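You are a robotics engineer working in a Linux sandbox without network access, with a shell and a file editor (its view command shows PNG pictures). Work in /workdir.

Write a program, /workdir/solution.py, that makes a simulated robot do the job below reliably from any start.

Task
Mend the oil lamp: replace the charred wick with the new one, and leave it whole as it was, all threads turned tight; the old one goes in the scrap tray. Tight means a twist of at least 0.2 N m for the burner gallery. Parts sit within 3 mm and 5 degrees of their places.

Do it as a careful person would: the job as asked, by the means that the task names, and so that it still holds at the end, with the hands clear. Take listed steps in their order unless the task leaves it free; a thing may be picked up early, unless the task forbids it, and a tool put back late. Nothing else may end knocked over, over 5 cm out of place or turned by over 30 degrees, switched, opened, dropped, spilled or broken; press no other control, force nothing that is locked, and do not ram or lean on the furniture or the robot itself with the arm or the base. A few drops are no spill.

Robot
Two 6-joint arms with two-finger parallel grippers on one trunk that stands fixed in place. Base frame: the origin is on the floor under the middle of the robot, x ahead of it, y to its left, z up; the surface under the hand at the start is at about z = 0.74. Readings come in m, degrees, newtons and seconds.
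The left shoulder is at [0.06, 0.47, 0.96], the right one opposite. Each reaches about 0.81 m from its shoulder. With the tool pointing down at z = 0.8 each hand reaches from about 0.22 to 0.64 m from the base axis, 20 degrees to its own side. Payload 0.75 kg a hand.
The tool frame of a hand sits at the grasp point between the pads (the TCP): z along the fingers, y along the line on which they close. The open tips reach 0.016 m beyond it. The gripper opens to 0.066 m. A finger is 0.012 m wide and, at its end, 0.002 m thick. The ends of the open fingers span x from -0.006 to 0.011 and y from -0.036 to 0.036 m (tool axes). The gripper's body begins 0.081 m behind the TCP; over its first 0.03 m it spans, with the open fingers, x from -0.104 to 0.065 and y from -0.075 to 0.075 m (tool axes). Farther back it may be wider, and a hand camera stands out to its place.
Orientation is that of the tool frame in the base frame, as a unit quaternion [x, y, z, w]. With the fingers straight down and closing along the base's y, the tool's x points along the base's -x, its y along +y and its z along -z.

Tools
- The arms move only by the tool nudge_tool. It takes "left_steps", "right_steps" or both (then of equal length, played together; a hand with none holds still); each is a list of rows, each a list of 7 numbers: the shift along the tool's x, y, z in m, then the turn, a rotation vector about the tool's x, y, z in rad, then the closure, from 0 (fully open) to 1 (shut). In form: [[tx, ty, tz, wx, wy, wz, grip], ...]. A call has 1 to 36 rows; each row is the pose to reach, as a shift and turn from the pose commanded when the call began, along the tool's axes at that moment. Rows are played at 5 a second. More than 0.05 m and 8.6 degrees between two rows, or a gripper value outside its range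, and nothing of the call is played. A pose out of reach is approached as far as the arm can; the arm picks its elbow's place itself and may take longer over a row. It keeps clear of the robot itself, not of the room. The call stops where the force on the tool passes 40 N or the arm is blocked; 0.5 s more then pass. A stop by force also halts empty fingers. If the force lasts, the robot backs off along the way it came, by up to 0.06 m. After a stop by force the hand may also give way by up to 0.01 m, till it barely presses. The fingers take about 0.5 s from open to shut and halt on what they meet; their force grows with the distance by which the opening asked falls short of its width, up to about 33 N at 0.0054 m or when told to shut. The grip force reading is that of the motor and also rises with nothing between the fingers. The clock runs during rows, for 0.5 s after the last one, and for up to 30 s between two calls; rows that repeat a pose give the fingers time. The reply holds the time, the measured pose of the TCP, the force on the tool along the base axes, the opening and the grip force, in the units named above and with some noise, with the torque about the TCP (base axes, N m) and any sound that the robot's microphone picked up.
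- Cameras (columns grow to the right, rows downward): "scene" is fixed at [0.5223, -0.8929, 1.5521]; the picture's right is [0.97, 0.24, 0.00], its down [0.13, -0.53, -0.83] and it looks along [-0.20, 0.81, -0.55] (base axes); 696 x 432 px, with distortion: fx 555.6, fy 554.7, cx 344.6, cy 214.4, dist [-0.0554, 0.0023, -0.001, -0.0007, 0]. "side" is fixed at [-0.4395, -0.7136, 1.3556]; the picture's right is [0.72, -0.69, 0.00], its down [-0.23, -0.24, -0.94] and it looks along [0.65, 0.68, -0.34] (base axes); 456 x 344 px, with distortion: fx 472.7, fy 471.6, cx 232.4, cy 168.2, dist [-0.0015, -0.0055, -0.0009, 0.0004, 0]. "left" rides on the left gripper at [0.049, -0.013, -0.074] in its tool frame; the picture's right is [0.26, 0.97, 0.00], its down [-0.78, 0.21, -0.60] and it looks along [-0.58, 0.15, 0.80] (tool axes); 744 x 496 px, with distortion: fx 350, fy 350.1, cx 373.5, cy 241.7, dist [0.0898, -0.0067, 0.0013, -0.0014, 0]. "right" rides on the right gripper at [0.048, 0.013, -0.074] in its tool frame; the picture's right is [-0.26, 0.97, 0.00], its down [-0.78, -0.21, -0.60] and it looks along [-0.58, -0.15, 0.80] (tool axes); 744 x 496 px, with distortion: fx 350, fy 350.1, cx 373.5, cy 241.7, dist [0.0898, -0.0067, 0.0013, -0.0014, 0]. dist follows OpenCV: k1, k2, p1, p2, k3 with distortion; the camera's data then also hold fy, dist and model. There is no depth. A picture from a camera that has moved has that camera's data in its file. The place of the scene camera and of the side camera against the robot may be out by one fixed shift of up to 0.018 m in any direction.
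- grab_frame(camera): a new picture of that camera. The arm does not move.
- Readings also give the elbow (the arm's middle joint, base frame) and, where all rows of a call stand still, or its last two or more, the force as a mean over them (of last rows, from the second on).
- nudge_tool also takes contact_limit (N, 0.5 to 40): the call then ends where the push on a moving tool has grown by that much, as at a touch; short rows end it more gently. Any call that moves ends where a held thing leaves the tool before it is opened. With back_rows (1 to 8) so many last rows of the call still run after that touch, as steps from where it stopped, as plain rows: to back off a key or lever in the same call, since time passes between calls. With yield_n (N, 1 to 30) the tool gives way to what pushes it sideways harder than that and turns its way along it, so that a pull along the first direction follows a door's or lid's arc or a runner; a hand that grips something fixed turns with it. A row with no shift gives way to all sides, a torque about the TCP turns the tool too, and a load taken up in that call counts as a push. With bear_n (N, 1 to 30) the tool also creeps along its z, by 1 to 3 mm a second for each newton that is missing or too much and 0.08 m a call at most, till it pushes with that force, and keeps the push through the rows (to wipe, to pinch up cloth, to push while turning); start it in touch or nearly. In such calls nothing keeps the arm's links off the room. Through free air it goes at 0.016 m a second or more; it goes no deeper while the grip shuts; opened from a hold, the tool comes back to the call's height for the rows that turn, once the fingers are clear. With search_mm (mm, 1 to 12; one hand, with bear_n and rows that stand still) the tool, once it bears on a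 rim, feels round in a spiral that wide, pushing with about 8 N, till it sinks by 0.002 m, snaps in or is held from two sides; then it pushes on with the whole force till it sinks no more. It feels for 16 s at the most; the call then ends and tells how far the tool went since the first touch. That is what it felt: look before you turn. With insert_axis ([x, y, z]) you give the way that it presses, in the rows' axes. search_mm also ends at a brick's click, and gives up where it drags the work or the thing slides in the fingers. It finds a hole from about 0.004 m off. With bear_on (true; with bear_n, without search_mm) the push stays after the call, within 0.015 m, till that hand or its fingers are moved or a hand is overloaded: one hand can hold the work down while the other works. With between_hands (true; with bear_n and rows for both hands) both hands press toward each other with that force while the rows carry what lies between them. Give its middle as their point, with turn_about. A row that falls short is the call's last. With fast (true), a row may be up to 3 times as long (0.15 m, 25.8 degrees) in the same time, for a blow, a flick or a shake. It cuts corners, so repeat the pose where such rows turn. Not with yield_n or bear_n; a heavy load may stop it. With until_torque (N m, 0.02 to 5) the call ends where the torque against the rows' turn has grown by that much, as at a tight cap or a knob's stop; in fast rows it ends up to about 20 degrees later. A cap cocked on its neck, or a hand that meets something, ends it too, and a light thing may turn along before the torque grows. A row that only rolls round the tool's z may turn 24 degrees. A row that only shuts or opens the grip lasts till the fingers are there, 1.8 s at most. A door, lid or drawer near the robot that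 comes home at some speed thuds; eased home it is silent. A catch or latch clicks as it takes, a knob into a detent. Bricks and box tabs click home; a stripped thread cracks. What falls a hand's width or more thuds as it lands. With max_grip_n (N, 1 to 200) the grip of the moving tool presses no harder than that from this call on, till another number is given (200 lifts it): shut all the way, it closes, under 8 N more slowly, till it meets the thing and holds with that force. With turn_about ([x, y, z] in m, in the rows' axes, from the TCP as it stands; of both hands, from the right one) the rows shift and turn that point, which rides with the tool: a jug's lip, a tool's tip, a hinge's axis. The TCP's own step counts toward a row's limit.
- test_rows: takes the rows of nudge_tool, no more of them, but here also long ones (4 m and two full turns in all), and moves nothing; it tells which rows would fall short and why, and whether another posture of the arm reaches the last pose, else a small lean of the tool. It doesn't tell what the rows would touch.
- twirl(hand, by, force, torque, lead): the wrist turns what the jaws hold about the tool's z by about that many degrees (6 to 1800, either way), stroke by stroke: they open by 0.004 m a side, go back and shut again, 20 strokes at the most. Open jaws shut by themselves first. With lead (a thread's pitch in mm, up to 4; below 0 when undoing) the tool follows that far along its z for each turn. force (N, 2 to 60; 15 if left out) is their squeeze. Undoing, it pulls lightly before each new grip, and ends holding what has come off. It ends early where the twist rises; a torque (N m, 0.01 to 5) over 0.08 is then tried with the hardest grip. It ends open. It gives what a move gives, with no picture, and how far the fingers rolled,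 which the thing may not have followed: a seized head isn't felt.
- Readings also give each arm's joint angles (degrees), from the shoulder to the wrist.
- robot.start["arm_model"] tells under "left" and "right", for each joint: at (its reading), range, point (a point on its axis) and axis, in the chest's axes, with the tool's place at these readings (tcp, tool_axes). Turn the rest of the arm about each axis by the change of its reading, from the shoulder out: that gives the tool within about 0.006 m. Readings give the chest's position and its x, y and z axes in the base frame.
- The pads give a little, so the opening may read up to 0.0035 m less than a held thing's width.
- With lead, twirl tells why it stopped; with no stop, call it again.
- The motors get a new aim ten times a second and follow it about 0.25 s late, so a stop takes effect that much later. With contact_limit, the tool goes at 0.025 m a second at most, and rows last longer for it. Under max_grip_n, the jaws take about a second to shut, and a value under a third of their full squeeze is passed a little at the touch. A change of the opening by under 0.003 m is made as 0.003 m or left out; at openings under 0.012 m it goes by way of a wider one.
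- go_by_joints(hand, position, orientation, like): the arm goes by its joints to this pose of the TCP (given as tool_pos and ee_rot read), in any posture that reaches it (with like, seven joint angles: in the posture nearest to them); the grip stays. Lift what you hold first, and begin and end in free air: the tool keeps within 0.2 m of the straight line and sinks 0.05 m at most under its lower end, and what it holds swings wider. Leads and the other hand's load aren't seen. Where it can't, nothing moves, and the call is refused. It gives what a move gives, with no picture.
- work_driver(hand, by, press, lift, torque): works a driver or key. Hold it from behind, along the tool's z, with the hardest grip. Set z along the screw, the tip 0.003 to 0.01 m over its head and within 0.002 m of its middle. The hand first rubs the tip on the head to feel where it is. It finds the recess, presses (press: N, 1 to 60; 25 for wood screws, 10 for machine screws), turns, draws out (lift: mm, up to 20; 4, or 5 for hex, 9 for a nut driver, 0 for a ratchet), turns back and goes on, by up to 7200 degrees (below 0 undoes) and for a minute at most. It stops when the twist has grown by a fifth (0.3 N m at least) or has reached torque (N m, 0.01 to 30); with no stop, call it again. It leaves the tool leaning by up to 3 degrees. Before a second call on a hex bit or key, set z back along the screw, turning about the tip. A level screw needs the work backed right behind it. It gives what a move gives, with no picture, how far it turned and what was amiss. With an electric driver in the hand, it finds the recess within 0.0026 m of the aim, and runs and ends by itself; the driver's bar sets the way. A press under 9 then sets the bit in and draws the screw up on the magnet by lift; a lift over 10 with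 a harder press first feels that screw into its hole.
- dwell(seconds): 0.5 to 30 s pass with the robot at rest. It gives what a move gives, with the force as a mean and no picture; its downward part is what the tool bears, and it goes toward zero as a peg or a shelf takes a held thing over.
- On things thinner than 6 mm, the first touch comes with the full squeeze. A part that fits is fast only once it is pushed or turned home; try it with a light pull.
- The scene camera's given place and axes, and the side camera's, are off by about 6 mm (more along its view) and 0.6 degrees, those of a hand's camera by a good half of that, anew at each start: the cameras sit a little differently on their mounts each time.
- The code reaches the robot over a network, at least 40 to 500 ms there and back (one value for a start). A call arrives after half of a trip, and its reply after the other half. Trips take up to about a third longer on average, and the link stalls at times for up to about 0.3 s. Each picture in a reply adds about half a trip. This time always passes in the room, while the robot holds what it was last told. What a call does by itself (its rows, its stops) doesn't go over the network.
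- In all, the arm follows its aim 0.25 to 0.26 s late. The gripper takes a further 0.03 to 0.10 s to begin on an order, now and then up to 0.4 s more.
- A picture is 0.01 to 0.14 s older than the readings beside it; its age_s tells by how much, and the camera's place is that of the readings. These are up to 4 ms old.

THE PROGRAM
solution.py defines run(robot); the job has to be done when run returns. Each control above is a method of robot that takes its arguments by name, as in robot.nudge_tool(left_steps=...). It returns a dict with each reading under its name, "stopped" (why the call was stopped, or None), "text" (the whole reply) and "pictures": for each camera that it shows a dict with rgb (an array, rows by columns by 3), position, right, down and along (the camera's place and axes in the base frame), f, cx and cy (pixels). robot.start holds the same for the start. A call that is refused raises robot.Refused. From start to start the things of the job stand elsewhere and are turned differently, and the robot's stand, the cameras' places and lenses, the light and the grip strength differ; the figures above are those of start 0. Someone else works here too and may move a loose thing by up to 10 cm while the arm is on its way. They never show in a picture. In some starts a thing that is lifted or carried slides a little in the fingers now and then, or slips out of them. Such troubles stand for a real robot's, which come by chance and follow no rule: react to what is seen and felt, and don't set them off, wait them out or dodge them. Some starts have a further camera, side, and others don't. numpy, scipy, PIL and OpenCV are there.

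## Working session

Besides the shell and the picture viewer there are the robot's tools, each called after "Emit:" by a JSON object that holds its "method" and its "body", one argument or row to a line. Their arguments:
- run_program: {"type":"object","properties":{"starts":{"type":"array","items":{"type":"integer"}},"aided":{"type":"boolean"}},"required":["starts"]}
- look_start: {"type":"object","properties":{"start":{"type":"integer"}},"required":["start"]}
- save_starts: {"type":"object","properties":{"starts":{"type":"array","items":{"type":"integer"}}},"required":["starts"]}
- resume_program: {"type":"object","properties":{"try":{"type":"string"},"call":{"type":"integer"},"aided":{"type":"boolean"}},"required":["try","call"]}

Start 0 reads:
time: 0.0
left_tool_pos: [0.3916, 0.3073, 1.0577]
left_ee_rot: [0.0, 1.0, 0.003, -0.004]
left_ft_force: [-0.2, -0.4, -0.3]
left_ft_torque: [0.0, -0.02, 0.01]
left_finger_gap: 0.066
left_finger_force: 0.1
left_joint angles: [26.2, 2.3, 0.0, 87.7, 0.0, 90.7, 26.1]
left_elbow: [0.1239, 0.4379, 1.2569]
right_tool_pos: [0.2851, -0.0521, 1.056]
right_ee_rot: [0.0, 1.0, -0.006, -0.002]
right_ft_force: [-0.2, 0.0, 0.4]
right_ft_torque: [0.0, 0.02, 0.0]
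right_finger_gap: 0.066
right_finger_force: 0.1
right_joint angles: [61.7, 25.2, 0.0, 55.3, -0.1, 100.3, 61.7]
right_elbow: [0.1462, -0.3101, 1.2061]
chest position: [-0.0, 0.0001, 0.96]
chest axes: [[1.0, 0.0, 0.0], [0.0, 1.0, 0.0], [0.0, 0.0, 1.0]]
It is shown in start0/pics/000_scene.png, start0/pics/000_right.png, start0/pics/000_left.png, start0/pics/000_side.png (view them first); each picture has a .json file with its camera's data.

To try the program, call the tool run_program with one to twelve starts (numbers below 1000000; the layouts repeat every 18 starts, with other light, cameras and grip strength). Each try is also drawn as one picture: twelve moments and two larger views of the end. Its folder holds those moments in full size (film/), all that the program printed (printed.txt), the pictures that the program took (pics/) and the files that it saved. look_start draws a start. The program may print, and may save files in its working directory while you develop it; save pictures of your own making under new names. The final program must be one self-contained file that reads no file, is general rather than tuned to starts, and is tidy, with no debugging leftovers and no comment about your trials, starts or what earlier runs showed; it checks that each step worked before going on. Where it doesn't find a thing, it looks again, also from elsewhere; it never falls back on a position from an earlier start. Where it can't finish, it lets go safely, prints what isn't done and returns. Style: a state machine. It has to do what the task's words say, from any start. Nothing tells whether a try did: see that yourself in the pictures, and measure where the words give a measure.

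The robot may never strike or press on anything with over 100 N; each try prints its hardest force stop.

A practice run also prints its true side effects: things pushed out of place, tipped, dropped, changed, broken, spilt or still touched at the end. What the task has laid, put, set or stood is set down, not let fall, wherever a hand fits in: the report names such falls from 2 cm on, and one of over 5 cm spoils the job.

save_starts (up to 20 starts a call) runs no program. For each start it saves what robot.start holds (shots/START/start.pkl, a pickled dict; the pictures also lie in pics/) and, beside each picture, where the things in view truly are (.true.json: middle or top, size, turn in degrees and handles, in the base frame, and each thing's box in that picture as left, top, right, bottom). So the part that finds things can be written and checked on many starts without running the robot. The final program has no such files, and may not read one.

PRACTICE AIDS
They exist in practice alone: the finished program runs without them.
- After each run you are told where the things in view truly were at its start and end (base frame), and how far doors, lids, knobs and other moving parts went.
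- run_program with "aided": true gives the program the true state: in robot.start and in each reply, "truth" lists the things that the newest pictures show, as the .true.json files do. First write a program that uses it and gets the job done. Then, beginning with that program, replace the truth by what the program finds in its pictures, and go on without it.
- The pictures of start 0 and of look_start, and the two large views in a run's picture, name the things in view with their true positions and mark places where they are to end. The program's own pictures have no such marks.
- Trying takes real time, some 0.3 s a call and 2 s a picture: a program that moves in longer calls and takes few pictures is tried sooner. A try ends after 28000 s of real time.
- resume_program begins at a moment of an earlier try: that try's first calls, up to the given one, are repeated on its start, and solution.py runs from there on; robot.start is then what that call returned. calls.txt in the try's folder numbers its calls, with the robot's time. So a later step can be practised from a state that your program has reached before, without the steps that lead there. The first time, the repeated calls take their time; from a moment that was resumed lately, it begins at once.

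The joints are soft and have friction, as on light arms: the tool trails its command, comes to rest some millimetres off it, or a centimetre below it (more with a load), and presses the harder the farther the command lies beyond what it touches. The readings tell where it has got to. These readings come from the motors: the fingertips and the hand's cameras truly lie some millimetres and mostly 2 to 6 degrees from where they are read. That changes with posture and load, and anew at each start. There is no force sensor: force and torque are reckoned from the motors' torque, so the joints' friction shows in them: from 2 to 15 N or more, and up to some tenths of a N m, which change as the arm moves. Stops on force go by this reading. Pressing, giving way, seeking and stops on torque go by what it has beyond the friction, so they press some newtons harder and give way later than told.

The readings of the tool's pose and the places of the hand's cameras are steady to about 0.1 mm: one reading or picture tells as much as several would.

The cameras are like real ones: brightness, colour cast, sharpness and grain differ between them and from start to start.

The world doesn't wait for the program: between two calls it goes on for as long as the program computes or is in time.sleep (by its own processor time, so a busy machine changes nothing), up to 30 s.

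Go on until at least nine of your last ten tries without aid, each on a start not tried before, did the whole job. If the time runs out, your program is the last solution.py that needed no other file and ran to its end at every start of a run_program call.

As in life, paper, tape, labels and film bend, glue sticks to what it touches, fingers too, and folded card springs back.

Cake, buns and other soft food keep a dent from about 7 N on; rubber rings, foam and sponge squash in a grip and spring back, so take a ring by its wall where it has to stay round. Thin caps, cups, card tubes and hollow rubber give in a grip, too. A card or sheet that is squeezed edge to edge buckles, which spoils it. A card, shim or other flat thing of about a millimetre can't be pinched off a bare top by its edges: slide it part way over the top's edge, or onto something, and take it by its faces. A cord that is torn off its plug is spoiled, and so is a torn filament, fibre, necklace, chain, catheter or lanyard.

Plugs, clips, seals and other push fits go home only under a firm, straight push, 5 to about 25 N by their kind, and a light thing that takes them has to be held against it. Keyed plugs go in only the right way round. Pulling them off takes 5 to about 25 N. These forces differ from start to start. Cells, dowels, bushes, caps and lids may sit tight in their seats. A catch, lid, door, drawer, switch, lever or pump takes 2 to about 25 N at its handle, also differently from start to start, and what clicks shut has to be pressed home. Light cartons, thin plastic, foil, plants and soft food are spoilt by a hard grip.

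```bash
cd /workdir; ls -laR . | head -50; cat start0/pics/*.json; nproc; free -g; python3 -V; python3 -c "import cv2, scipy, numpy; print(cv2.__version__, scipy.__version__, numpy.__version__)"
```

```text
.:
total 16
drwxr-xr-x  4 agent agent 4096 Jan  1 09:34 .
drwxr-xr-x 22 root  root  4096 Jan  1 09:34 ..
drwxr-xr-x  2 agent agent 4096 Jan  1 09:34 pics
drwxr-xr-x  3 agent agent 4096 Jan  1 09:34 start0

./pics:
total 8
drwxr-xr-x 2 agent agent 4096 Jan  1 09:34 .
drwxr-xr-x 4 agent agent 4096 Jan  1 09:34 ..

./start0:
total 12
drwxr-xr-x 3 agent agent 4096 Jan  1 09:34 .
drwxr-xr-x 4 agent agent 4096 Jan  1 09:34 ..
drwxr-xr-x 2 agent agent 4096 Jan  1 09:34 pics

./start0/pics:
total 1748
drwxr-xr-x 2 agent agent   4096 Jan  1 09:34 .
drwxr-xr-x 3 agent agent   4096 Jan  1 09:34 ..
-rw-r--r-- 1 agent agent    276 Jan  1  1970 000_left.json
-rw-r--r-- 1 agent agent 487075 Jan  1  1970 000_left.png
-rw-r--r-- 1 agent agent    279 Jan  1  1970 000_right.json
-rw-r--r-- 1 agent agent 580882 Jan  1  1970 000_right.png
-rw-r--r-- 1 agent agent    276 Jan  1  1970 000_scene.json
-rw-r--r-- 1 agent agent 476284 Jan  1  1970 000_scene.png
-rw-r--r-- 1 agent agent    276 Jan  1  1970 000_side.json
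-rw-r--r-- 1 agent agent 213789 Jan  1  1970 000_side.png
{"position": [0.3438, 0.2944, 1.1318], "right": [-0.2546, 0.967, 0.0083], "down": [0.7809, 0.2005, 0.5917], "along": [0.5706, 0.1572, -0.8061], "f": 350.0, "cx": 373.5, "cy": 241.7, "fy": 350.1, "dist": [0.0898, -0.0067, 0.0013, -0.0014, 0], "model": "radial", "age_s": 0.049}{"position": [0.2372, -0.0383, 1.1308], "right": [0.2568, 0.9664, -0.0115], "down": [0.7771, -0.1995, 0.5969], "along": [0.5745, -0.1623, -0.8022], "f": 350.0, "cx": 373.5, "cy": 241.7, "fy": 350.1, "dist": [0.0898, -0.0067, 0.0013, -0.0014, 0], "model": "radial", "age_s": 0.03}{"position": [0.5223, -0.8929, 1.5521], "right": [0.9715, 0.2369, 0.0], "down": [0.1304, -0.5349, -0.8348], "along": [-0.1977, 0.811, -0.5506], "f": 555.6, "cx": 344.6, "cy": 214.4, "fy": 554.7, "dist": [-0.0554, 0.0023, -0.001, -0.0007, 0], "model": "radial", "age_s": 0.086}{"position": [-0.4395, -0.7136, 1.3556], "right": [0.7211, -0.6928, 0.0], "down": [-0.2335, -0.243, -0.9415], "along": [0.6523, 0.6789, -0.337], "f": 472.7, "cx": 232.4, "cy": 168.2, "fy": 471.6, "dist": [-0.0015, -0.0055, -0.0009, 0.0004, 0], "model": "radial", "age_s": 0.1}2
               total        used        free      shared  buff/cache   available
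Mem:               3           0           3           0           0           3
Swap:              0           0           0
Python 3.13.15
4.12.0 1.16.1 2.3.5
```

View /workdir/start0/pics/000_scene.png

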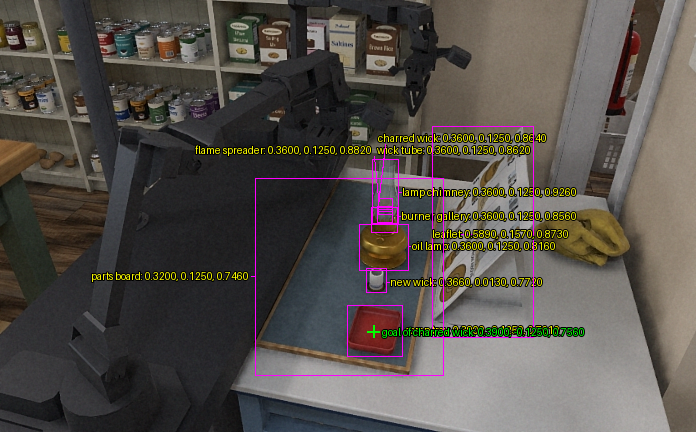

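View /workdir/start0/pics/000_right.png

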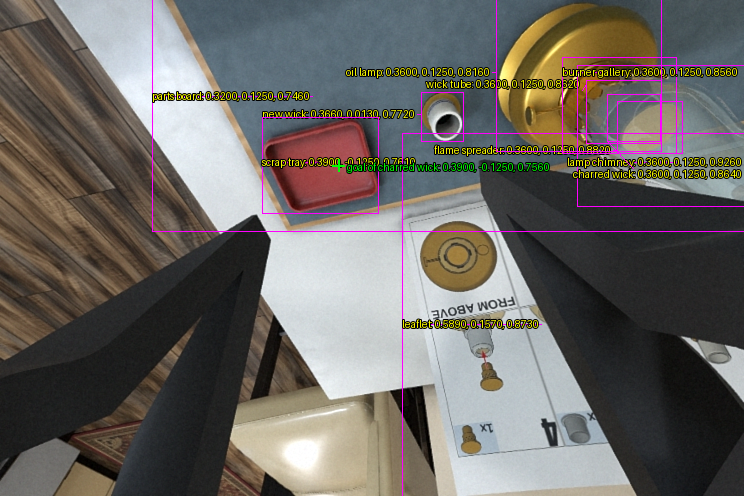

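View /workdir/start0/pics/000_left.png

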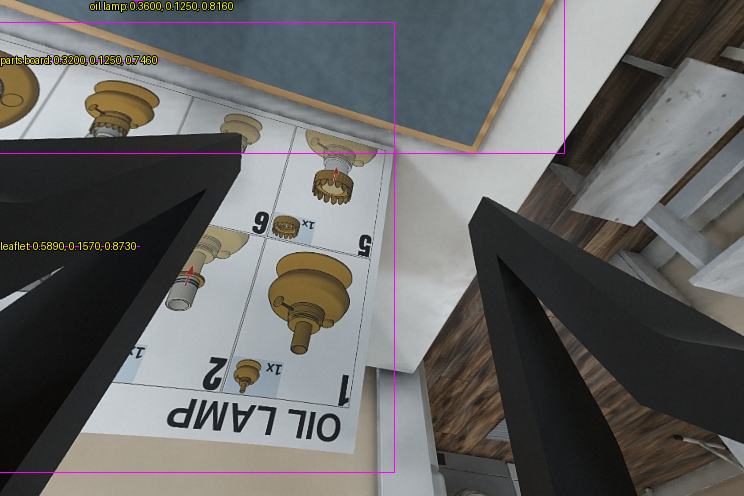

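View /workdir/start0/pics/000_side.png

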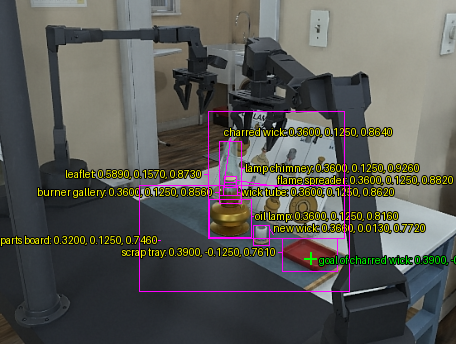

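Emit:
{"method": "save_starts", "body": {
  "starts": [0,1,2,3,4,5,6,7,8,9,10,11,12,13,14,15,16,17]
}}

```text
shots/0: start.pkl, pics/000_scene.true.json, pics/000_right.true.json, pics/000_left.true.json, pics/000_side.true.json
shots/1: start.pkl, pics/000_scene.true.json, pics/000_right.true.json, pics/000_left.true.json, pics/000_side.true.json
shots/2: start.pkl, pics/000_scene.true.json, pics/000_right.true.json, pics/000_left.true.json, pics/000_side.true.json
shots/3: start.pkl, pics/000_scene.true.json, pics/000_right.true.json, pics/000_left.true.json, pics/000_side.true.json
shots/4: start.pkl, pics/000_scene.true.json, pics/000_right.true.json, pics/000_left.true.json, pics/000_side.true.json
shots/5: start.pkl, pics/000_scene.true.json, pics/000_right.true.json, pics/000_left.true.json, pics/000_side.true.json
shots/6: start.pkl, pics/000_scene.true.json, pics/000_right.true.json, pics/000_left.true.json, pics/000_side.true.json
shots/7: start.pkl, pics/000_scene.true.json, pics/000_right.true.json, pics/000_left.true.json, pics/000_side.true.json
shots/8: start.pkl, pics/000_scene.true.json, pics/000_right.true.json, pics/000_left.true.json, pics/000_side.true.json
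shots/9: start.pkl, pics/000_scene.true.json, pics/000_right.true.json, pics/000_left.true.json, pics/000_side.true.json
shots/10: start.pkl, pics/000_scene.true.json, pics/000_right.true.json, pics/000_left.true.json, pics/000_side.true.json
shots/11: start.pkl, pics/000_scene.true.json, pics/000_right.true.json, pics/000_left.true.json, pics/000_side.true.json
shots/12: start.pkl, pics/000_scene.true.json, pics/000_right.true.json, pics/000_left.true.json, pics/000_side.true.json
shots/13: start.pkl, pics/000_scene.true.json, pics/000_right.true.json, pics/000_left.true.json, pics/000_side.true.json
shots/14: start.pkl, pics/000_scene.true.json, pics/000_right.true.json, pics/000_left.true.json, pics/000_side.true.json
shots/15: start.pkl, pics/000_scene.true.json, pics/000_right.true.json, pics/000_left.true.json, pics/000_side.true.json
shots/16: start.pkl, pics/000_scene.true.json, pics/000_right.true.json, pics/000_left.true.json, pics/000_side.true.json
shots/17: start.pkl, pics/000_scene.true.json, pics/000_right.true.json, pics/000_left.true.json, pics/000_side.true.json
```

```bash
cd /workdir; ls -R shots/0 shots/1; cat shots/0/pics/000_scene.true.json; echo; python3 -c "
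import pickle,pprint
s=pickle.load(open('shots/0/start.pkl','rb'))
for k,v in s.items():
    if k=='pictures':
        for c,p in v.items():
            print(c,{a:(b.shape if a=='rgb' else b) for a,b in p.items()})
    else:
        print(k,':',pprint.pformat(v,width=200))
"
```

```text
shots/0:
pics
start.pkl

shots/0/pics:
000_left.json
000_left.png
000_left.true.json
000_right.json
000_right.png
000_right.true.json
000_scene.json
000_scene.png
000_scene.true.json
000_side.json
000_side.png
000_side.true.json

shots/1:
pics
start.pkl

shots/1/pics:
000_left.json
000_left.png
000_left.true.json
000_right.json
000_right.png
000_right.true.json
000_scene.json
000_scene.png
000_scene.true.json
000_side.json
000_side.png
000_side.true.json
{"time_s": 0.0, "things": [{"name": "new wick", "centre": [0.366, 0.013, 0.772], "size": [0.04, 0.04, 0.04], "yaw": 107.0, "tilt": 0, "foot_top_z": [0.752, 0.792], "box": [366, 268, 386, 292]}, {"name": "wick tube", "centre": [0.36, 0.125, 0.862], "size": [0.042, 0.042, 0.031], "yaw": -90.0, "tilt": 0, "foot_top_z": [0.847, 0.878], "box": [377, 209, 392, 222]}, {"name": "flame spreader", "centre": [0.36, 0.125, 0.882], "size": [0.032, 0.032, 0.032], "yaw": -90.0, "tilt": 0, "foot_top_z": [0.866, 0.898], "box": [378, 198, 392, 211]}, {"name": "lamp chimney", "centre": [0.36, 0.125, 0.926], "size": [0.058, 0.058, 0.14], "yaw": -90.0, "tilt": 0, "foot_top_z": [0.856, 0.996], "box": [372, 159, 398, 223]}, {"name": "burner gallery", "centre": [0.36, 0.125, 0.856], "size": [0.058, 0.058, 0.033], "yaw": -90.0, "tilt": 0, "foot_top_z": [0.839, 0.872], "box": [371, 207, 397, 232]}, {"name": "charred wick", "centre": [0.36, 0.125, 0.864], "size": [0.04, 0.04, 0.04], "yaw": -90.0, "tilt": 0, "foot_top_z": [0.844, 0.884], "box": [378, 206, 392, 214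]}, {"name": "lamp scrap", "top": [0.39, -0.125, 0.756], "size": [0.104, 0.084], "yaw": -90.0}, {"name": "oil lamp", "centre": [0.36, 0.125, 0.816], "size": [0.113, 0.113, 0.128], "yaw": -90.0, "tilt": 0, "foot_top_z": [0.752, 0.88], "box": [359, 224, 408, 270]}, {"name": "scrap tray", "centre": [0.39, -0.125, 0.761], "size": [0.11, 0.09, 0.018], "yaw": -90.0, "tilt": 0, "foot_top_z": [0.752, 0.77], "box": [347, 305, 402, 356]}, {"name": "leaflet", "centre": [0.589, 0.157, 0.873], "size": [0.42, 0.193, 0.265], "yaw": -89.0, "tilt": 0, "foot_top_z": [0.74, 1.005], "box": [432, 126, 533, 337]}, {"name": "parts board", "centre": [0.32, 0.125, 0.746], "size": [0.66, 0.3, 0.012], "yaw": -90.0, "tilt": 0, "foot_top_z": [0.74, 0.752], "box": [255, 178, 443, 375]}]}
stopped : None
text : ('time: 0.0\n'
 'left_tool_pos: [0.3916, 0.3073, 1.0577]\n'
 'left_ee_rot: [0.0, 1.0, 0.003, -0.004]\n'
 'left_ft_force: [-0.2, -0.4, -0.3]\n'
 'left_ft_torque: [0.0, -0.02, 0.01]\n'
 'left_finger_gap: 0.066\n'
 'left_finger_force: 0.1\n'
 'left_joint angles: [26.2, 2.3, 0.0, 87.7, 0.0, 90.7, 26.1]\n'
 'left_elbow: [0.1239, 0.4379, 1.2569]\n'
 'right_tool_pos: [0.2851, -0.0521, 1.056]\n'
 'right_ee_rot: [0.0, 1.0, -0.006, -0.002]\n'
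 'right_ft_force: [-0.2, 0.0, 0.4]\n'
 'right_ft_torque: [0.0, 0.02, 0.0]\n'
 'right_finger_gap: 0.066\n'
 'right_finger_force: 0.1\n'
 'right_joint angles: [61.7, 25.2, 0.0, 55.3, -0.1, 100.3, 61.7]\n'
 'right_elbow: [0.1462, -0.3101, 1.2061]\n'
 'chest position: [-0.0, 0.0001, 0.96]\n'
 'chest axes: [[1.0, 0.0, 0.0], [0.0, 1.0, 0.0], [0.0, 0.0, 1.0]]')
time : 0.0
left_tool_pos : [0.3916, 0.3073, 1.0577]
left_ee_rot : [0.0, 1.0, 0.003, -0.004]
left_ft_force : [-0.2, -0.4, -0.3]
left_ft_torque : [0.0, -0.02, 0.01]
left_finger_gap : 0.066
left_finger_force : 0.1
left_joint angles : [26.2, 2.3, 0.0, 87.7, 0.0, 90.7, 26.1]
left_elbow : [0.1239, 0.4379, 1.2569]
right_tool_pos : [0.2851, -0.0521, 1.056]
right_ee_rot : [0.0, 1.0, -0.006, -0.002]
right_ft_force : [-0.2, 0.0, 0.4]
right_ft_torque : [0.0, 0.02, 0.0]
right_finger_gap : 0.066
right_finger_force : 0.1
right_joint angles : [61.7, 25.2, 0.0, 55.3, -0.1, 100.3, 61.7]
right_elbow : [0.1462, -0.3101, 1.2061]
chest position : [-0.0, 0.0001, 0.96]
chest axes : [[1.0, 0.0, 0.0], [0.0, 1.0, 0.0], [0.0, 0.0, 1.0]]
scene {'position': array([ 0.5223, -0.8929,  1.5521]), 'right': array([0.9715, 0.2369, 0.    ]), 'down': array([ 0.1304, -0.5349, -0.8348]), 'along': array([-0.1977,  0.811 , -0.5506]), 'f': 555.6, 'cx': 344.6, 'cy': 214.4, 'fy': 554.7, 'dist': array([-0.0554,  0.0023, -0.001 , -0.0007,  0.    ]), 'model': 'radial', 'age_s': 0.086, 'rgb': (432, 696, 3)}
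right {'position': array([ 0.2372, -0.0383,  1.1308]), 'right': array([ 0.2568,  0.9664, -0.0115]), 'down': array([ 0.7771, -0.1995,  0.5969]), 'along': array([ 0.5745, -0.1623, -0.8022]), 'f': 350.0, 'cx': 373.5, 'cy': 241.7, 'fy': 350.1, 'dist': array([ 0.0898, -0.0067,  0.0013, -0.0014,  0.    ]), 'model': 'radial', 'age_s': 0.03, 'rgb': (496, 744, 3)}
left {'position': array([0.3438, 0.2944, 1.1318]), 'right': array([-0.2546,  0.967 ,  0.0083]), 'down': array([0.7809, 0.2005, 0.5917]), 'along': array([ 0.5706,  0.1572, -0.8061]), 'f': 350.0, 'cx': 373.5, 'cy': 241.7, 'fy': 350.1, 'dist': array([ 0.0898, -0.0067,  0.0013, -0.0014,  0.    ]), 'model': 'radial', 'age_s': 0.049, 'rgb': (496, 744, 3)}
side {'position': array([-0.4395, -0.7136,  1.3556]), 'right': array([ 0.7211, -0.6928,  0.    ]), 'down': array([-0.2335, -0.243 , -0.9415]), 'along': array([ 0.6523,  0.6789, -0.337 ]), 'f': 472.7, 'cx': 232.4, 'cy': 168.2, 'fy': 471.6, 'dist': array([-0.0015, -0.0055, -0.0009,  0.0004,  0.    ]), 'model': 'radial', 'age_s': 0.1, 'rgb': (344, 456, 3)}
arm_model : {'left': {'at': [26.19, 2.31, 0.01, 87.66, -0.02, 90.69, 26.13],
          'axis': [[0.0, 0.0, -1.0], [0.4414, 0.8973, 0.0], [0.0, 0.0, 0.0], [0.4414, 0.8973, 0.0], [-0.8973, 0.4414, -0.0005], [0.4414, 0.8973, 0.0004], [0.0102, -0.0055, 0.9999]],
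          'point': [[0.06, 0.47, -0.0481], [0.06, 0.47, 0.0], [0.06, 0.47, 0.0], [0.1242, 0.4384, 0.2974], [0.3037, 0.3501, 0.2974], [0.3934, 0.306, 0.2975], [0.3924, 0.3066, 0.1928]],
          'range': [[-175.0, 175.0], [-104.0, 70.0], [0.0, 0.0], [2.0, 178.0], [-175.0, 175.0], [-105.0, 126.0], [-175.0, 175.0]],
          'slides': [False, False, False, False, False, False, False],
          'tcp': [0.3915, 0.3071, 0.0978],
          'tool_axes': [[-1.0, 0.0002, 0.0094], [0.0003, 1.0, 0.0055], [-0.0094, 0.0055, -0.9999]]},
 'right': {'at': [61.71, 25.16, 0.0, 55.33, -0.08, 100.27, 61.65],
           'axis': [[0.0, 0.0, 1.0], [-0.8806, 0.4739, 0.0], [0.0, 0.0, 0.0], [-0.8806, 0.4739, 0.0], [0.4673, 0.8685, 0.1653], [-0.8805, 0.4741, -0.0013], [-0.0051, -0.0123, -0.9999]],
           'point': [[0.06, -0.47, -0.048], [0.06, -0.47, 0.0], [0.06, -0.47, 0.0], [0.146, -0.3102, 0.2462], [0.2394, -0.1365, 0.2793], [0.2862, -0.0497, 0.2958], [0.2856, -0.051, 0.1911]],
           'range': [[-175.0, 175.0], [-104.0, 70.0], [0.0, 0.0], [2.0, 178.0], [-175.0, 175.0], [-105.0, 126.0], [-175.0, 175.0]],
           'slides': [False, False, False, False, False, False, False],
           'tcp': [0.2852, -0.0521, 0.0961],
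           'tool_axes': [[-1.0, 0.0, 0.0043], [-0.0001, 0.9999, -0.0123], [-0.0043, -0.0123, -0.9999]]}}
```

```bash
cd /workdir; cat > ls_true.py <<'E'
import json,glob,pickle,sys,os
for s in sorted(map(int,os.listdir('shots'))):
    T={}
    for f in glob.glob(f'shots/{s}/pics/*.true.json'):
        for t in json.load(open(f))['things']: T[t['name']]=t
    st=pickle.load(open(f'shots/{s}/start.pkl','rb'))
    print('---',s,list(st['pictures']),'L',st['left_tool_pos'],'R',st['right_tool_pos'], 'chest',st['chest position'], 'sh',st['arm_model']['left']['point'][1], 'scene', st['pictures']['scene']['position'])
    for n in sorted(T):
        t=T[n]; print('   ',n,t.get('centre',t.get('top')),t['size'],t['yaw'],t.get('foot_top_z'))
E
python3 ls_true.py
```

```text
--- 0 ['scene', 'right', 'left', 'side'] L [0.3916, 0.3073, 1.0577] R [0.2851, -0.0521, 1.056] chest [-0.0, 0.0001, 0.96] sh [0.06, 0.47, 0.0] scene [ 0.5223 -0.8929  1.5521]
    burner gallery [0.36, 0.125, 0.856] [0.058, 0.058, 0.033] -90.0 [0.839, 0.872]
    charred wick [0.36, 0.125, 0.864] [0.04, 0.04, 0.04] -90.0 [0.844, 0.884]
    flame spreader [0.36, 0.125, 0.882] [0.032, 0.032, 0.032] -90.0 [0.866, 0.898]
    lamp chimney [0.36, 0.125, 0.926] [0.058, 0.058, 0.14] -90.0 [0.856, 0.996]
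    lamp scrap [0.39, -0.125, 0.756] [0.104, 0.084] -90.0 None
    leaflet [0.589, 0.157, 0.873] [0.42, 0.193, 0.265] -89.0 [0.74, 1.005]
    new wick [0.366, 0.013, 0.772] [0.04, 0.04, 0.04] 107.0 [0.752, 0.792]
    oil lamp [0.36, 0.125, 0.816] [0.113, 0.113, 0.128] -90.0 [0.752, 0.88]
    parts board [0.32, 0.125, 0.746] [0.66, 0.3, 0.012] -90.0 [0.74, 0.752]
    scrap tray [0.39, -0.125, 0.761] [0.11, 0.09, 0.018] -90.0 [0.752, 0.77]
    wick tube [0.36, 0.125, 0.862] [0.042, 0.042, 0.031] -90.0 [0.847, 0.878]
--- 1 ['scene', 'right', 'left', 'side'] L [0.3216, 0.2686, 1.1157] R [0.2843, -0.0571, 1.0904] chest [-0.0001, -0.0, 0.9597] sh [0.06, 0.47, 0.0] scene [ 1.2668 -0.7217  1.8643]
    burner gallery [0.36, 0.125, 0.856] [0.058, 0.058, 0.033] -90.0 [0.839, 0.872]
    charred wick [0.36, 0.125, 0.864] [0.04, 0.04, 0.04] -90.0 [0.844, 0.884]
    flame spreader [0.36, 0.125, 0.882] [0.032, 0.032, 0.032] -90.0 [0.866, 0.898]
    lamp chimney [0.36, 0.125, 0.926] [0.058, 0.058, 0.14] -90.0 [0.856, 0.996]
    lamp scrap [0.39, -0.125, 0.756] [0.104, 0.084] -90.0 None
    leaflet [0.589, 0.104, 0.873] [0.42, 0.193, 0.265] -88.0 [0.74, 1.005]
    new wick [0.387, -0.025, 0.772] [0.04, 0.04, 0.04] -8.0 [0.752, 0.792]
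    oil lamp [0.36, 0.125, 0.816] [0.113, 0.113, 0.128] -90.0 [0.752, 0.88]
    parts board [0.32, 0.125, 0.746] [0.66, 0.3, 0.012] -90.0 [0.74, 0.752]
    scrap tray [0.39, -0.125, 0.761] [0.11, 0.09, 0.018] -90.0 [0.752, 0.77]
    wick tube [0.36, 0.125, 0.862] [0.042, 0.042, 0.031] -90.0 [0.847, 0.878]
--- 2 ['scene', 'right', 'left', 'side'] L [0.3429, 0.2393, 1.0575] R [0.2874, -0.0406, 1.0562] chest [0.0001, -0.0002, 0.96] sh [0.06, 0.47, 0.0] scene [ 0.1264 -0.634   1.3532]
    burner gallery [0.36, 0.125, 0.856] [0.058, 0.058, 0.033] -90.0 [0.839, 0.872]
    charred wick [0.36, 0.125, 0.864] [0.04, 0.04, 0.04] -90.0 [0.844, 0.884]
    flame spreader [0.36, 0.125, 0.882] [0.032, 0.032, 0.032] -90.0 [0.866, 0.898]
    lamp chimney [0.36, 0.125, 0.926] [0.058, 0.058, 0.14] -90.0 [0.856, 0.996]
    lamp scrap [0.39, -0.125, 0.756] [0.104, 0.084] -90.0 None
    leaflet [0.595, 0.06, 0.873] [0.42, 0.193, 0.265] -89.0 [0.74, 1.005]
    new wick [0.287, -0.009, 0.772] [0.04, 0.04, 0.04] -116.0 [0.752, 0.792]
    oil lamp [0.36, 0.125, 0.816] [0.113, 0.113, 0.128] -90.0 [0.752, 0.88]
    parts board [0.32, 0.125, 0.746] [0.66, 0.3, 0.012] -90.0 [0.74, 0.752]
    scrap tray [0.39, -0.125, 0.761] [0.11, 0.09, 0.018] -90.0 [0.752, 0.77]
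    wick tube [0.36, 0.125, 0.862] [0.042, 0.042, 0.031] -90.0 [0.847, 0.878]
--- 3 ['scene', 'right', 'left', 'side'] L [0.3819, 0.3316, 1.058] R [0.2892, -0.0259, 1.0554] chest [0.0, -0.0, 0.96] sh [0.06, 0.47, 0.0] scene [0.3786 0.0249 1.7438]
    burner gallery [0.36, 0.125, 0.856] [0.058, 0.058, 0.033] -90.0 [0.839, 0.872]
    charred wick [0.36, 0.125, 0.864] [0.04, 0.04, 0.04] -90.0 [0.844, 0.884]
    flame spreader [0.36, 0.125, 0.882] [0.032, 0.032, 0.032] -90.0 [0.866, 0.898]
    lamp chimney [0.36, 0.125, 0.926] [0.058, 0.058, 0.14] -90.0 [0.856, 0.996]
    lamp scrap [0.355, -0.096, 0.756] [0.104, 0.084] 178.0 None
    leaflet [0.597, 0.102, 0.873] [0.42, 0.193, 0.265] -88.0 [0.74, 1.005]
    new wick [0.318, 0.002, 0.772] [0.04, 0.04, 0.04] 93.0 [0.752, 0.792]
    oil lamp [0.36, 0.125, 0.816] [0.113, 0.113, 0.128] -90.0 [0.752, 0.88]
    parts board [0.32, 0.125, 0.746] [0.66, 0.3, 0.012] -90.0 [0.74, 0.752]
    scrap tray [0.355, -0.096, 0.761] [0.11, 0.09, 0.018] 178.0 [0.752, 0.77]
    wick tube [0.36, 0.125, 0.862] [0.042, 0.042, 0.031] -90.0 [0.847, 0.878]
--- 4 ['scene', 'right', 'left', 'side'] L [0.3521, 0.2786, 1.0923] R [0.2875, -0.0367, 1.0554] chest [0.0001, 0.0, 0.96] sh [0.06, 0.47, 0.0] scene [ 0.1    -0.5696  1.3539]
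    burner gallery [0.46, 0.125, 0.856] [0.058, 0.058, 0.033] -90.0 [0.839, 0.872]
    charred wick [0.46, 0.125, 0.864] [0.04, 0.04, 0.04] -90.0 [0.844, 0.884]
    flame spreader [0.46, 0.125, 0.882] [0.032, 0.032, 0.032] -90.0 [0.866, 0.898]
    lamp chimney [0.46, 0.125, 0.926] [0.058, 0.058, 0.14] -90.0 [0.856, 0.996]
    lamp scrap [0.409, -0.086, 0.756] [0.104, 0.084] -171.0 None
    leaflet [0.685, 0.136, 0.873] [0.42, 0.193, 0.265] -90.0 [0.74, 1.005]
    new wick [0.392, 0.012, 0.772] [0.04, 0.04, 0.04] -46.0 [0.752, 0.792]
    oil lamp [0.46, 0.125, 0.816] [0.113, 0.113, 0.128] -90.0 [0.752, 0.88]
    parts board [0.42, 0.125, 0.746] [0.66, 0.3, 0.012] -90.0 [0.74, 0.752]
    scrap tray [0.409, -0.086, 0.761] [0.11, 0.09, 0.018] -171.0 [0.752, 0.77]
    wick tube [0.46, 0.125, 0.862] [0.042, 0.042, 0.031] -90.0 [0.847, 0.878]
--- 5 ['scene', 'right', 'left', 'side'] L [0.359, 0.2162, 1.0577] R [0.2858, -0.0503, 1.0559] chest [0.0, -0.0001, 0.9601] sh [0.06, 0.47, 0.0] scene [-0.1238 -0.4528  1.3938]
    burner gallery [0.36, 0.125, 0.856] [0.058, 0.058, 0.033] -90.0 [0.839, 0.872]
    charred wick [0.36, 0.125, 0.864] [0.04, 0.04, 0.04] -90.0 [0.844, 0.884]
    flame spreader [0.36, 0.125, 0.882] [0.032, 0.032, 0.032] -90.0 [0.866, 0.898]
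    lamp chimney [0.36, 0.125, 0.926] [0.058, 0.058, 0.14] -90.0 [0.856, 0.996]
    lamp scrap [0.39, -0.125, 0.756] [0.104, 0.084] -90.0 None
    leaflet [0.593, 0.027, 0.873] [0.42, 0.193, 0.265] -92.0 [0.74, 1.005]
    new wick [0.338, 0.0, 0.772] [0.04, 0.04, 0.04] -61.0 [0.752, 0.792]
    oil lamp [0.36, 0.125, 0.816] [0.113, 0.113, 0.128] -90.0 [0.752, 0.88]
    parts board [0.32, 0.125, 0.746] [0.66, 0.3, 0.012] -90.0 [0.74, 0.752]
    scrap tray [0.39, -0.125, 0.761] [0.11, 0.09, 0.018] -90.0 [0.752, 0.77]
    wick tube [0.36, 0.125, 0.862] [0.042, 0.042, 0.031] -90.0 [0.847, 0.878]
--- 6 ['scene', 'right', 'left', 'side'] L [0.2744, 0.0958, 1.0572] R [0.2709, -0.104, 1.0797] chest [0.0001, -0.0, 0.9599] sh [0.06, 0.47, 0.0] scene [0.0625 0.9548 1.5872]
    burner gallery [0.41, 0.025, 0.856] [0.058, 0.058, 0.033] -90.0 [0.839, 0.872]
    charred wick [0.41, 0.025, 0.864] [0.04, 0.04, 0.04] -90.0 [0.844, 0.884]
    flame spreader [0.41, 0.025, 0.882] [0.032, 0.032, 0.032] -90.0 [0.866, 0.898]
    lamp chimney [0.41, 0.025, 0.926] [0.058, 0.058, 0.14] -90.0 [0.856, 0.996]
    lamp scrap [0.347, -0.216, 0.756] [0.104, 0.084] -18.0 None
    leaflet [0.64, 0.089, 0.873] [0.42, 0.193, 0.265] -92.0 [0.74, 1.005]
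    new wick [0.333, -0.087, 0.772] [0.04, 0.04, 0.04] -158.0 [0.752, 0.792]
    oil lamp [0.41, 0.025, 0.816] [0.113, 0.113, 0.128] -90.0 [0.752, 0.88]
    parts board [0.37, 0.025, 0.746] [0.66, 0.3, 0.012] -90.0 [0.74, 0.752]
    scrap tray [0.347, -0.216, 0.761] [0.11, 0.09, 0.018] -18.0 [0.752, 0.77]
    wick tube [0.41, 0.025, 0.862] [0.042, 0.042, 0.031] -90.0 [0.847, 0.878]
--- 7 ['scene', 'right', 'left', 'side'] L [0.3852, 0.2382, 1.0576] R [0.2848, -0.0549, 1.056] chest [-0.0001, 0.0, 0.9602] sh [0.06, 0.47, 0.0] scene [ 0.5937 -0.5506  1.388 ]
    burner gallery [0.36, 0.125, 0.856] [0.058, 0.058, 0.033] -90.0 [0.839, 0.872]
    charred wick [0.36, 0.125, 0.864] [0.04, 0.04, 0.04] -90.0 [0.844, 0.884]
    flame spreader [0.36, 0.125, 0.882] [0.032, 0.032, 0.032] -90.0 [0.866, 0.898]
    lamp chimney [0.36, 0.125, 0.926] [0.058, 0.058, 0.14] -90.0 [0.856, 0.996]
    lamp scrap [0.39, -0.125, 0.756] [0.104, 0.084] -90.0 None
    leaflet [0.595, 0.1, 0.873] [0.42, 0.193, 0.265] -88.0 [0.74, 1.005]
    new wick [0.395, 0.001, 0.772] [0.04, 0.04, 0.04] 20.0 [0.752, 0.792]
    oil lamp [0.36, 0.125, 0.816] [0.113, 0.113, 0.128] -90.0 [0.752, 0.88]
    parts board [0.32, 0.125, 0.746] [0.66, 0.3, 0.012] -90.0 [0.74, 0.752]
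    scrap tray [0.39, -0.125, 0.761] [0.11, 0.09, 0.018] -90.0 [0.752, 0.77]
    wick tube [0.36, 0.125, 0.862] [0.042, 0.042, 0.031] -90.0 [0.847, 0.878]
--- 8 ['scene', 'right', 'left', 'side'] L [0.344, 0.2378, 1.0958] R [0.2846, -0.0557, 1.0554] chest [-0.0001, 0.0, 0.96] sh [0.06, 0.47, 0.0] scene [ 0.5302 -0.5622  1.3956]
    burner gallery [0.41, 0.175, 0.856] [0.058, 0.058, 0.033] -90.0 [0.839, 0.872]
    charred wick [0.41, 0.175, 0.864] [0.04, 0.04, 0.04] -90.0 [0.844, 0.884]
    flame spreader [0.41, 0.175, 0.882] [0.032, 0.032, 0.032] -90.0 [0.866, 0.898]
    lamp chimney [0.41, 0.175, 0.926] [0.058, 0.058, 0.14] -90.0 [0.856, 0.996]
    lamp scrap [0.44, -0.075, 0.756] [0.104, 0.084] -90.0 None
    leaflet [0.647, 0.093, 0.873] [0.42, 0.193, 0.265] -91.0 [0.74, 1.005]
    new wick [0.36, 0.025, 0.772] [0.04, 0.04, 0.04] -90.0 [0.752, 0.792]
    oil lamp [0.41, 0.175, 0.816] [0.113, 0.113, 0.128] -90.0 [0.752, 0.88]
    parts board [0.37, 0.175, 0.746] [0.66, 0.3, 0.012] -90.0 [0.74, 0.752]
    scrap tray [0.44, -0.075, 0.761] [0.11, 0.09, 0.018] -90.0 [0.752, 0.77]
    wick tube [0.41, 0.175, 0.862] [0.042, 0.042, 0.031] -90.0 [0.847, 0.878]
--- 9 ['scene', 'right', 'left', 'side'] L [0.3129, 0.2781, 1.14] R [0.2804, -0.0727, 1.0563] chest [-0.0001, -0.0001, 0.9599] sh [0.06, 0.47, 0.0] scene [0.2733 0.1633 1.7492]
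    burner gallery [0.36, 0.125, 0.856] [0.058, 0.058, 0.033] -90.0 [0.839, 0.872]
    charred wick [0.36, 0.125, 0.864] [0.04, 0.04, 0.04] -90.0 [0.844, 0.884]
    flame spreader [0.36, 0.125, 0.882] [0.032, 0.032, 0.032] -90.0 [0.866, 0.898]
    lamp chimney [0.36, 0.125, 0.926] [0.058, 0.058, 0.14] -90.0 [0.856, 0.996]
    lamp scrap [0.355, -0.108, 0.756] [0.104, 0.084] -43.0 None
    leaflet [0.593, 0.09, 0.873] [0.42, 0.193, 0.265] -91.0 [0.74, 1.005]
    new wick [0.304, 0.014, 0.772] [0.04, 0.04, 0.04] 165.0 [0.752, 0.792]
    oil lamp [0.36, 0.125, 0.816] [0.113, 0.113, 0.128] -90.0 [0.752, 0.88]
    parts board [0.32, 0.125, 0.746] [0.66, 0.3, 0.012] -90.0 [0.74, 0.752]
    scrap tray [0.355, -0.108, 0.761] [0.11, 0.09, 0.018] -43.0 [0.752, 0.77]
    wick tube [0.36, 0.125, 0.862] [0.042, 0.042, 0.031] -90.0 [0.847, 0.878]
--- 10 ['scene', 'right', 'left', 'side'] L [0.3451, 0.237, 1.0574] R [0.2872, -0.0394, 1.0559] chest [-0.0001, 0.0002, 0.96] sh [0.06, 0.47, 0.0] scene [-0.4333  0.7138  1.5445]
    burner gallery [0.36, 0.125, 0.856] [0.058, 0.058, 0.033] -90.0 [0.839, 0.872]
    charred wick [0.36, 0.125, 0.864] [0.04, 0.04, 0.04] -90.0 [0.844, 0.884]
    flame spreader [0.36, 0.125, 0.882] [0.032, 0.032, 0.032] -90.0 [0.866, 0.898]
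    lamp chimney [0.36, 0.125, 0.926] [0.058, 0.058, 0.14] -90.0 [0.856, 0.996]
    lamp scrap [0.39, -0.125, 0.756] [0.104, 0.084] -90.0 None
    leaflet [0.585, 0.063, 0.873] [0.42, 0.193, 0.265] -89.0 [0.74, 1.005]
    new wick [0.281, 0.016, 0.772] [0.04, 0.04, 0.04] 125.0 [0.752, 0.792]
    oil lamp [0.36, 0.125, 0.816] [0.113, 0.113, 0.128] -90.0 [0.752, 0.88]
    parts board [0.32, 0.125, 0.746] [0.66, 0.3, 0.012] -90.0 [0.74, 0.752]
    scrap tray [0.39, -0.125, 0.761] [0.11, 0.09, 0.018] -90.0 [0.752, 0.77]
    wick tube [0.36, 0.125, 0.862] [0.042, 0.042, 0.031] -90.0 [0.847, 0.878]
--- 11 ['scene', 'right', 'left', 'side'] L [0.3079, 0.1759, 1.1264] R [0.2792, -0.0765, 1.0565] chest [-0.0002, -0.0001, 0.9599] sh [0.06, 0.47, 0.0] scene [0.0474 1.0028 1.5447]
    burner gallery [0.41, 0.125, 0.856] [0.058, 0.058, 0.033] -90.0 [0.839, 0.872]
    charred wick [0.41, 0.125, 0.864] [0.04, 0.04, 0.04] -90.0 [0.844, 0.884]
    flame spreader [0.41, 0.125, 0.882] [0.032, 0.032, 0.032] -90.0 [0.866, 0.898]
    lamp chimney [0.41, 0.125, 0.926] [0.058, 0.058, 0.14] -90.0 [0.856, 0.996]
    lamp scrap [0.356, -0.104, 0.756] [0.104, 0.084] 65.0 None
    new wick [0.337, 0.012, 0.772] [0.04, 0.04, 0.04] -130.0 [0.752, 0.792]
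    oil lamp [0.41, 0.125, 0.816] [0.113, 0.113, 0.128] -90.0 [0.752, 0.88]
    parts board [0.37, 0.125, 0.746] [0.66, 0.3, 0.012] -90.0 [0.74, 0.752]
    scrap tray [0.356, -0.104, 0.761] [0.11, 0.09, 0.018] 65.0 [0.752, 0.77]
    wick tube [0.41, 0.125, 0.862] [0.042, 0.042, 0.031] -90.0 [0.847, 0.878]
--- 12 ['scene', 'right', 'left', 'side'] L [0.3818, 0.3126, 1.0866] R [0.2854, -0.052, 1.0562] chest [0.0001, -0.0002, 0.9601] sh [0.06, 0.47, 0.0] scene [-0.1683 -0.4139  1.4468]
    burner gallery [0.36, 0.125, 0.856] [0.058, 0.058, 0.033] -90.0 [0.839, 0.872]
    charred wick [0.36, 0.125, 0.864] [0.04, 0.04, 0.04] -90.0 [0.844, 0.884]
    flame spreader [0.36, 0.125, 0.882] [0.032, 0.032, 0.032] -90.0 [0.866, 0.898]
    lamp chimney [0.36, 0.125, 0.926] [0.058, 0.058, 0.14] -90.0 [0.856, 0.996]
    lamp scrap [0.39, -0.125, 0.756] [0.104, 0.084] -90.0 None
    leaflet [0.589, 0.136, 0.873] [0.42, 0.193, 0.265] -92.0 [0.74, 1.005]
    new wick [0.289, -0.011, 0.772] [0.04, 0.04, 0.04] -152.0 [0.752, 0.792]
    oil lamp [0.36, 0.125, 0.816] [0.113, 0.113, 0.128] -90.0 [0.752, 0.88]
    parts board [0.32, 0.125, 0.746] [0.66, 0.3, 0.012] -90.0 [0.74, 0.752]
    scrap tray [0.39, -0.125, 0.761] [0.11, 0.09, 0.018] -90.0 [0.752, 0.77]
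    wick tube [0.36, 0.125, 0.862] [0.042, 0.042, 0.031] -90.0 [0.847, 0.878]
--- 13 ['scene', 'right', 'left', 'side'] L [0.3536, 0.223, 1.0572] R [0.2784, -0.0814, 1.0567] chest [-0.0001, -0.0001, 0.96] sh [0.06, 0.47, 0.0] scene [ 0.6966 -1.1148  1.8983]
    burner gallery [0.36, 0.125, 0.856] [0.058, 0.058, 0.033] -90.0 [0.839, 0.872]
    charred wick [0.36, 0.125, 0.864] [0.04, 0.04, 0.04] -90.0 [0.844, 0.884]
    flame spreader [0.36, 0.125, 0.882] [0.032, 0.032, 0.032] -90.0 [0.866, 0.898]
    lamp chimney [0.36, 0.125, 0.926] [0.058, 0.058, 0.14] -90.0 [0.856, 0.996]
    lamp scrap [0.39, -0.125, 0.756] [0.104, 0.084] -90.0 None
    leaflet [0.593, 0.177, 0.873] [0.42, 0.193, 0.265] -92.0 [0.74, 1.005]
    new wick [0.338, -0.011, 0.772] [0.04, 0.04, 0.04] -99.0 [0.752, 0.792]
    oil lamp [0.36, 0.125, 0.816] [0.113, 0.113, 0.128] -90.0 [0.752, 0.88]
    parts board [0.32, 0.125, 0.746] [0.66, 0.3, 0.012] -90.0 [0.74, 0.752]
    scrap tray [0.39, -0.125, 0.761] [0.11, 0.09, 0.018] -90.0 [0.752, 0.77]
    wick tube [0.36, 0.125, 0.862] [0.042, 0.042, 0.031] -90.0 [0.847, 0.878]
--- 14 ['scene', 'right', 'left', 'side'] L [0.3468, 0.2805, 1.0826] R [0.2851, -0.0527, 1.056] chest [-0.0001, -0.0001, 0.96] sh [0.06, 0.47, 0.0] scene [ 0.1339 -1.202   1.8435]
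    burner gallery [0.41, 0.125, 0.856] [0.058, 0.058, 0.033] -90.0 [0.839, 0.872]
    charred wick [0.41, 0.125, 0.864] [0.04, 0.04, 0.04] -90.0 [0.844, 0.884]
    flame spreader [0.41, 0.125, 0.882] [0.032, 0.032, 0.032] -90.0 [0.866, 0.898]
    lamp chimney [0.41, 0.125, 0.926] [0.058, 0.058, 0.14] -90.0 [0.856, 0.996]
    lamp scrap [0.44, -0.125, 0.756] [0.104, 0.084] -90.0 None
    leaflet [0.648, 0.141, 0.873] [0.42, 0.193, 0.265] -89.0 [0.74, 1.005]
    new wick [0.395, -0.025, 0.772] [0.04, 0.04, 0.04] 18.0 [0.752, 0.792]
    oil lamp [0.41, 0.125, 0.816] [0.113, 0.113, 0.128] -90.0 [0.752, 0.88]
    parts board [0.37, 0.125, 0.746] [0.66, 0.3, 0.012] -90.0 [0.74, 0.752]
    scrap tray [0.44, -0.125, 0.761] [0.11, 0.09, 0.018] -90.0 [0.752, 0.77]
    wick tube [0.41, 0.125, 0.862] [0.042, 0.042, 0.031] -90.0 [0.847, 0.878]
--- 15 ['scene', 'right', 'left', 'side'] L [0.2932, 0.1989, 1.1317] R [0.2887, -0.0284, 1.0553] chest [0.0001, -0.0001, 0.9601] sh [0.06, 0.47, 0.0] scene [ 0.5937 -0.571   1.3494]
    burner gallery [0.36, 0.125, 0.856] [0.058, 0.058, 0.033] -90.0 [0.839, 0.872]
    charred wick [0.36, 0.125, 0.864] [0.04, 0.04, 0.04] -90.0 [0.844, 0.884]
    flame spreader [0.36, 0.125, 0.882] [0.032, 0.032, 0.032] -90.0 [0.866, 0.898]
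    lamp chimney [0.36, 0.125, 0.926] [0.058, 0.058, 0.14] -90.0 [0.856, 0.996]
    lamp scrap [0.39, -0.125, 0.756] [0.104, 0.084] -90.0 None
    leaflet [0.587, 0.146, 0.873] [0.42, 0.193, 0.265] -90.0 [0.74, 1.005]
    new wick [0.359, -0.021, 0.772] [0.04, 0.04, 0.04] -134.0 [0.752, 0.792]
    oil lamp [0.36, 0.125, 0.816] [0.113, 0.113, 0.128] -90.0 [0.752, 0.88]
    parts board [0.32, 0.125, 0.746] [0.66, 0.3, 0.012] -90.0 [0.74, 0.752]
    scrap tray [0.39, -0.125, 0.761] [0.11, 0.09, 0.018] -90.0 [0.752, 0.77]
    wick tube [0.36, 0.125, 0.862] [0.042, 0.042, 0.031] -90.0 [0.847, 0.878]
--- 16 ['scene', 'right', 'left', 'side'] L [0.3537, 0.2237, 1.0575] R [0.2731, -0.0978, 1.0817] chest [-0.0002, -0.0, 0.9599] sh [0.06, 0.47, 0.0] scene [0.0809 0.7457 1.1195]
    burner gallery [0.41, 0.075, 0.856] [0.058, 0.058, 0.033] -90.0 [0.839, 0.872]
    charred wick [0.41, 0.075, 0.864] [0.04, 0.04, 0.04] -90.0 [0.844, 0.884]
    flame spreader [0.41, 0.075, 0.882] [0.032, 0.032, 0.032] -90.0 [0.866, 0.898]
    lamp chimney [0.41, 0.075, 0.926] [0.058, 0.058, 0.14] -90.0 [0.856, 0.996]
    lamp scrap [0.443, -0.128, 0.756] [0.104, 0.084] 97.0 None
    leaflet [0.643, 0.063, 0.873] [0.42, 0.193, 0.265] -88.0 [0.74, 1.005]
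    new wick [0.34, -0.051, 0.772] [0.04, 0.04, 0.04] 127.0 [0.752, 0.792]
    oil lamp [0.41, 0.075, 0.816] [0.113, 0.113, 0.128] -90.0 [0.752, 0.88]
    parts board [0.37, 0.075, 0.746] [0.66, 0.3, 0.012] -90.0 [0.74, 0.752]
    scrap tray [0.443, -0.128, 0.761] [0.11, 0.09, 0.018] 97.0 [0.752, 0.77]
    wick tube [0.41, 0.075, 0.862] [0.042, 0.042, 0.031] -90.0 [0.847, 0.878]
--- 17 ['scene', 'right', 'left', 'side'] L [0.3377, 0.2473, 1.0904] R [0.2893, -0.0154, 1.0558] chest [-0.0001, 0.0001, 0.9599] sh [0.06, 0.47, 0.0] scene [0.1418 0.7544 1.3602]
    burner gallery [0.41, 0.175, 0.856] [0.058, 0.058, 0.033] -90.0 [0.839, 0.872]
    charred wick [0.41, 0.175, 0.864] [0.04, 0.04, 0.04] -90.0 [0.844, 0.884]
    flame spreader [0.41, 0.175, 0.882] [0.032, 0.032, 0.032] -90.0 [0.866, 0.898]
    lamp chimney [0.41, 0.175, 0.926] [0.058, 0.058, 0.14] -90.0 [0.856, 0.996]
    lamp scrap [0.44, -0.075, 0.756] [0.104, 0.084] -90.0 None
    leaflet [0.63, 0.175, 0.873] [0.42, 0.193, 0.265] -90.0 [0.74, 1.005]
    new wick [0.391, 0.026, 0.772] [0.04, 0.04, 0.04] 16.0 [0.752, 0.792]
    oil lamp [0.41, 0.175, 0.816] [0.113, 0.113, 0.128] -90.0 [0.752, 0.88]
    parts board [0.37, 0.175, 0.746] [0.66, 0.3, 0.012] -90.0 [0.74, 0.752]
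    scrap tray [0.44, -0.075, 0.761] [0.11, 0.09, 0.018] -90.0 [0.752, 0.77]
    wick tube [0.41, 0.175, 0.862] [0.042, 0.042, 0.031] -90.0 [0.847, 0.878]
```

```bash
cd /workdir; python3 -c "
import cv2,numpy as np
for cam,sz in (('scene',(696,432)),('right',(744,496)),('left',(744,496))):
    for k in range(2):
        ims=[cv2.resize(cv2.imread(f'shots/{s}/pics/000_{cam}.png'),(660,430)) for s in range(9*k,9*k+9)]
        for i,im in enumerate(ims): cv2.putText(im,str(9*k+i),(5,25),0,1,(0,255,255),2)
        cv2.imwrite(f'pics/m_{cam}{k}.jpg',np.vstack([np.hstack(ims[3*r:3*r+3]) for r in range(3)]))
"
```

```text
(no output)
```

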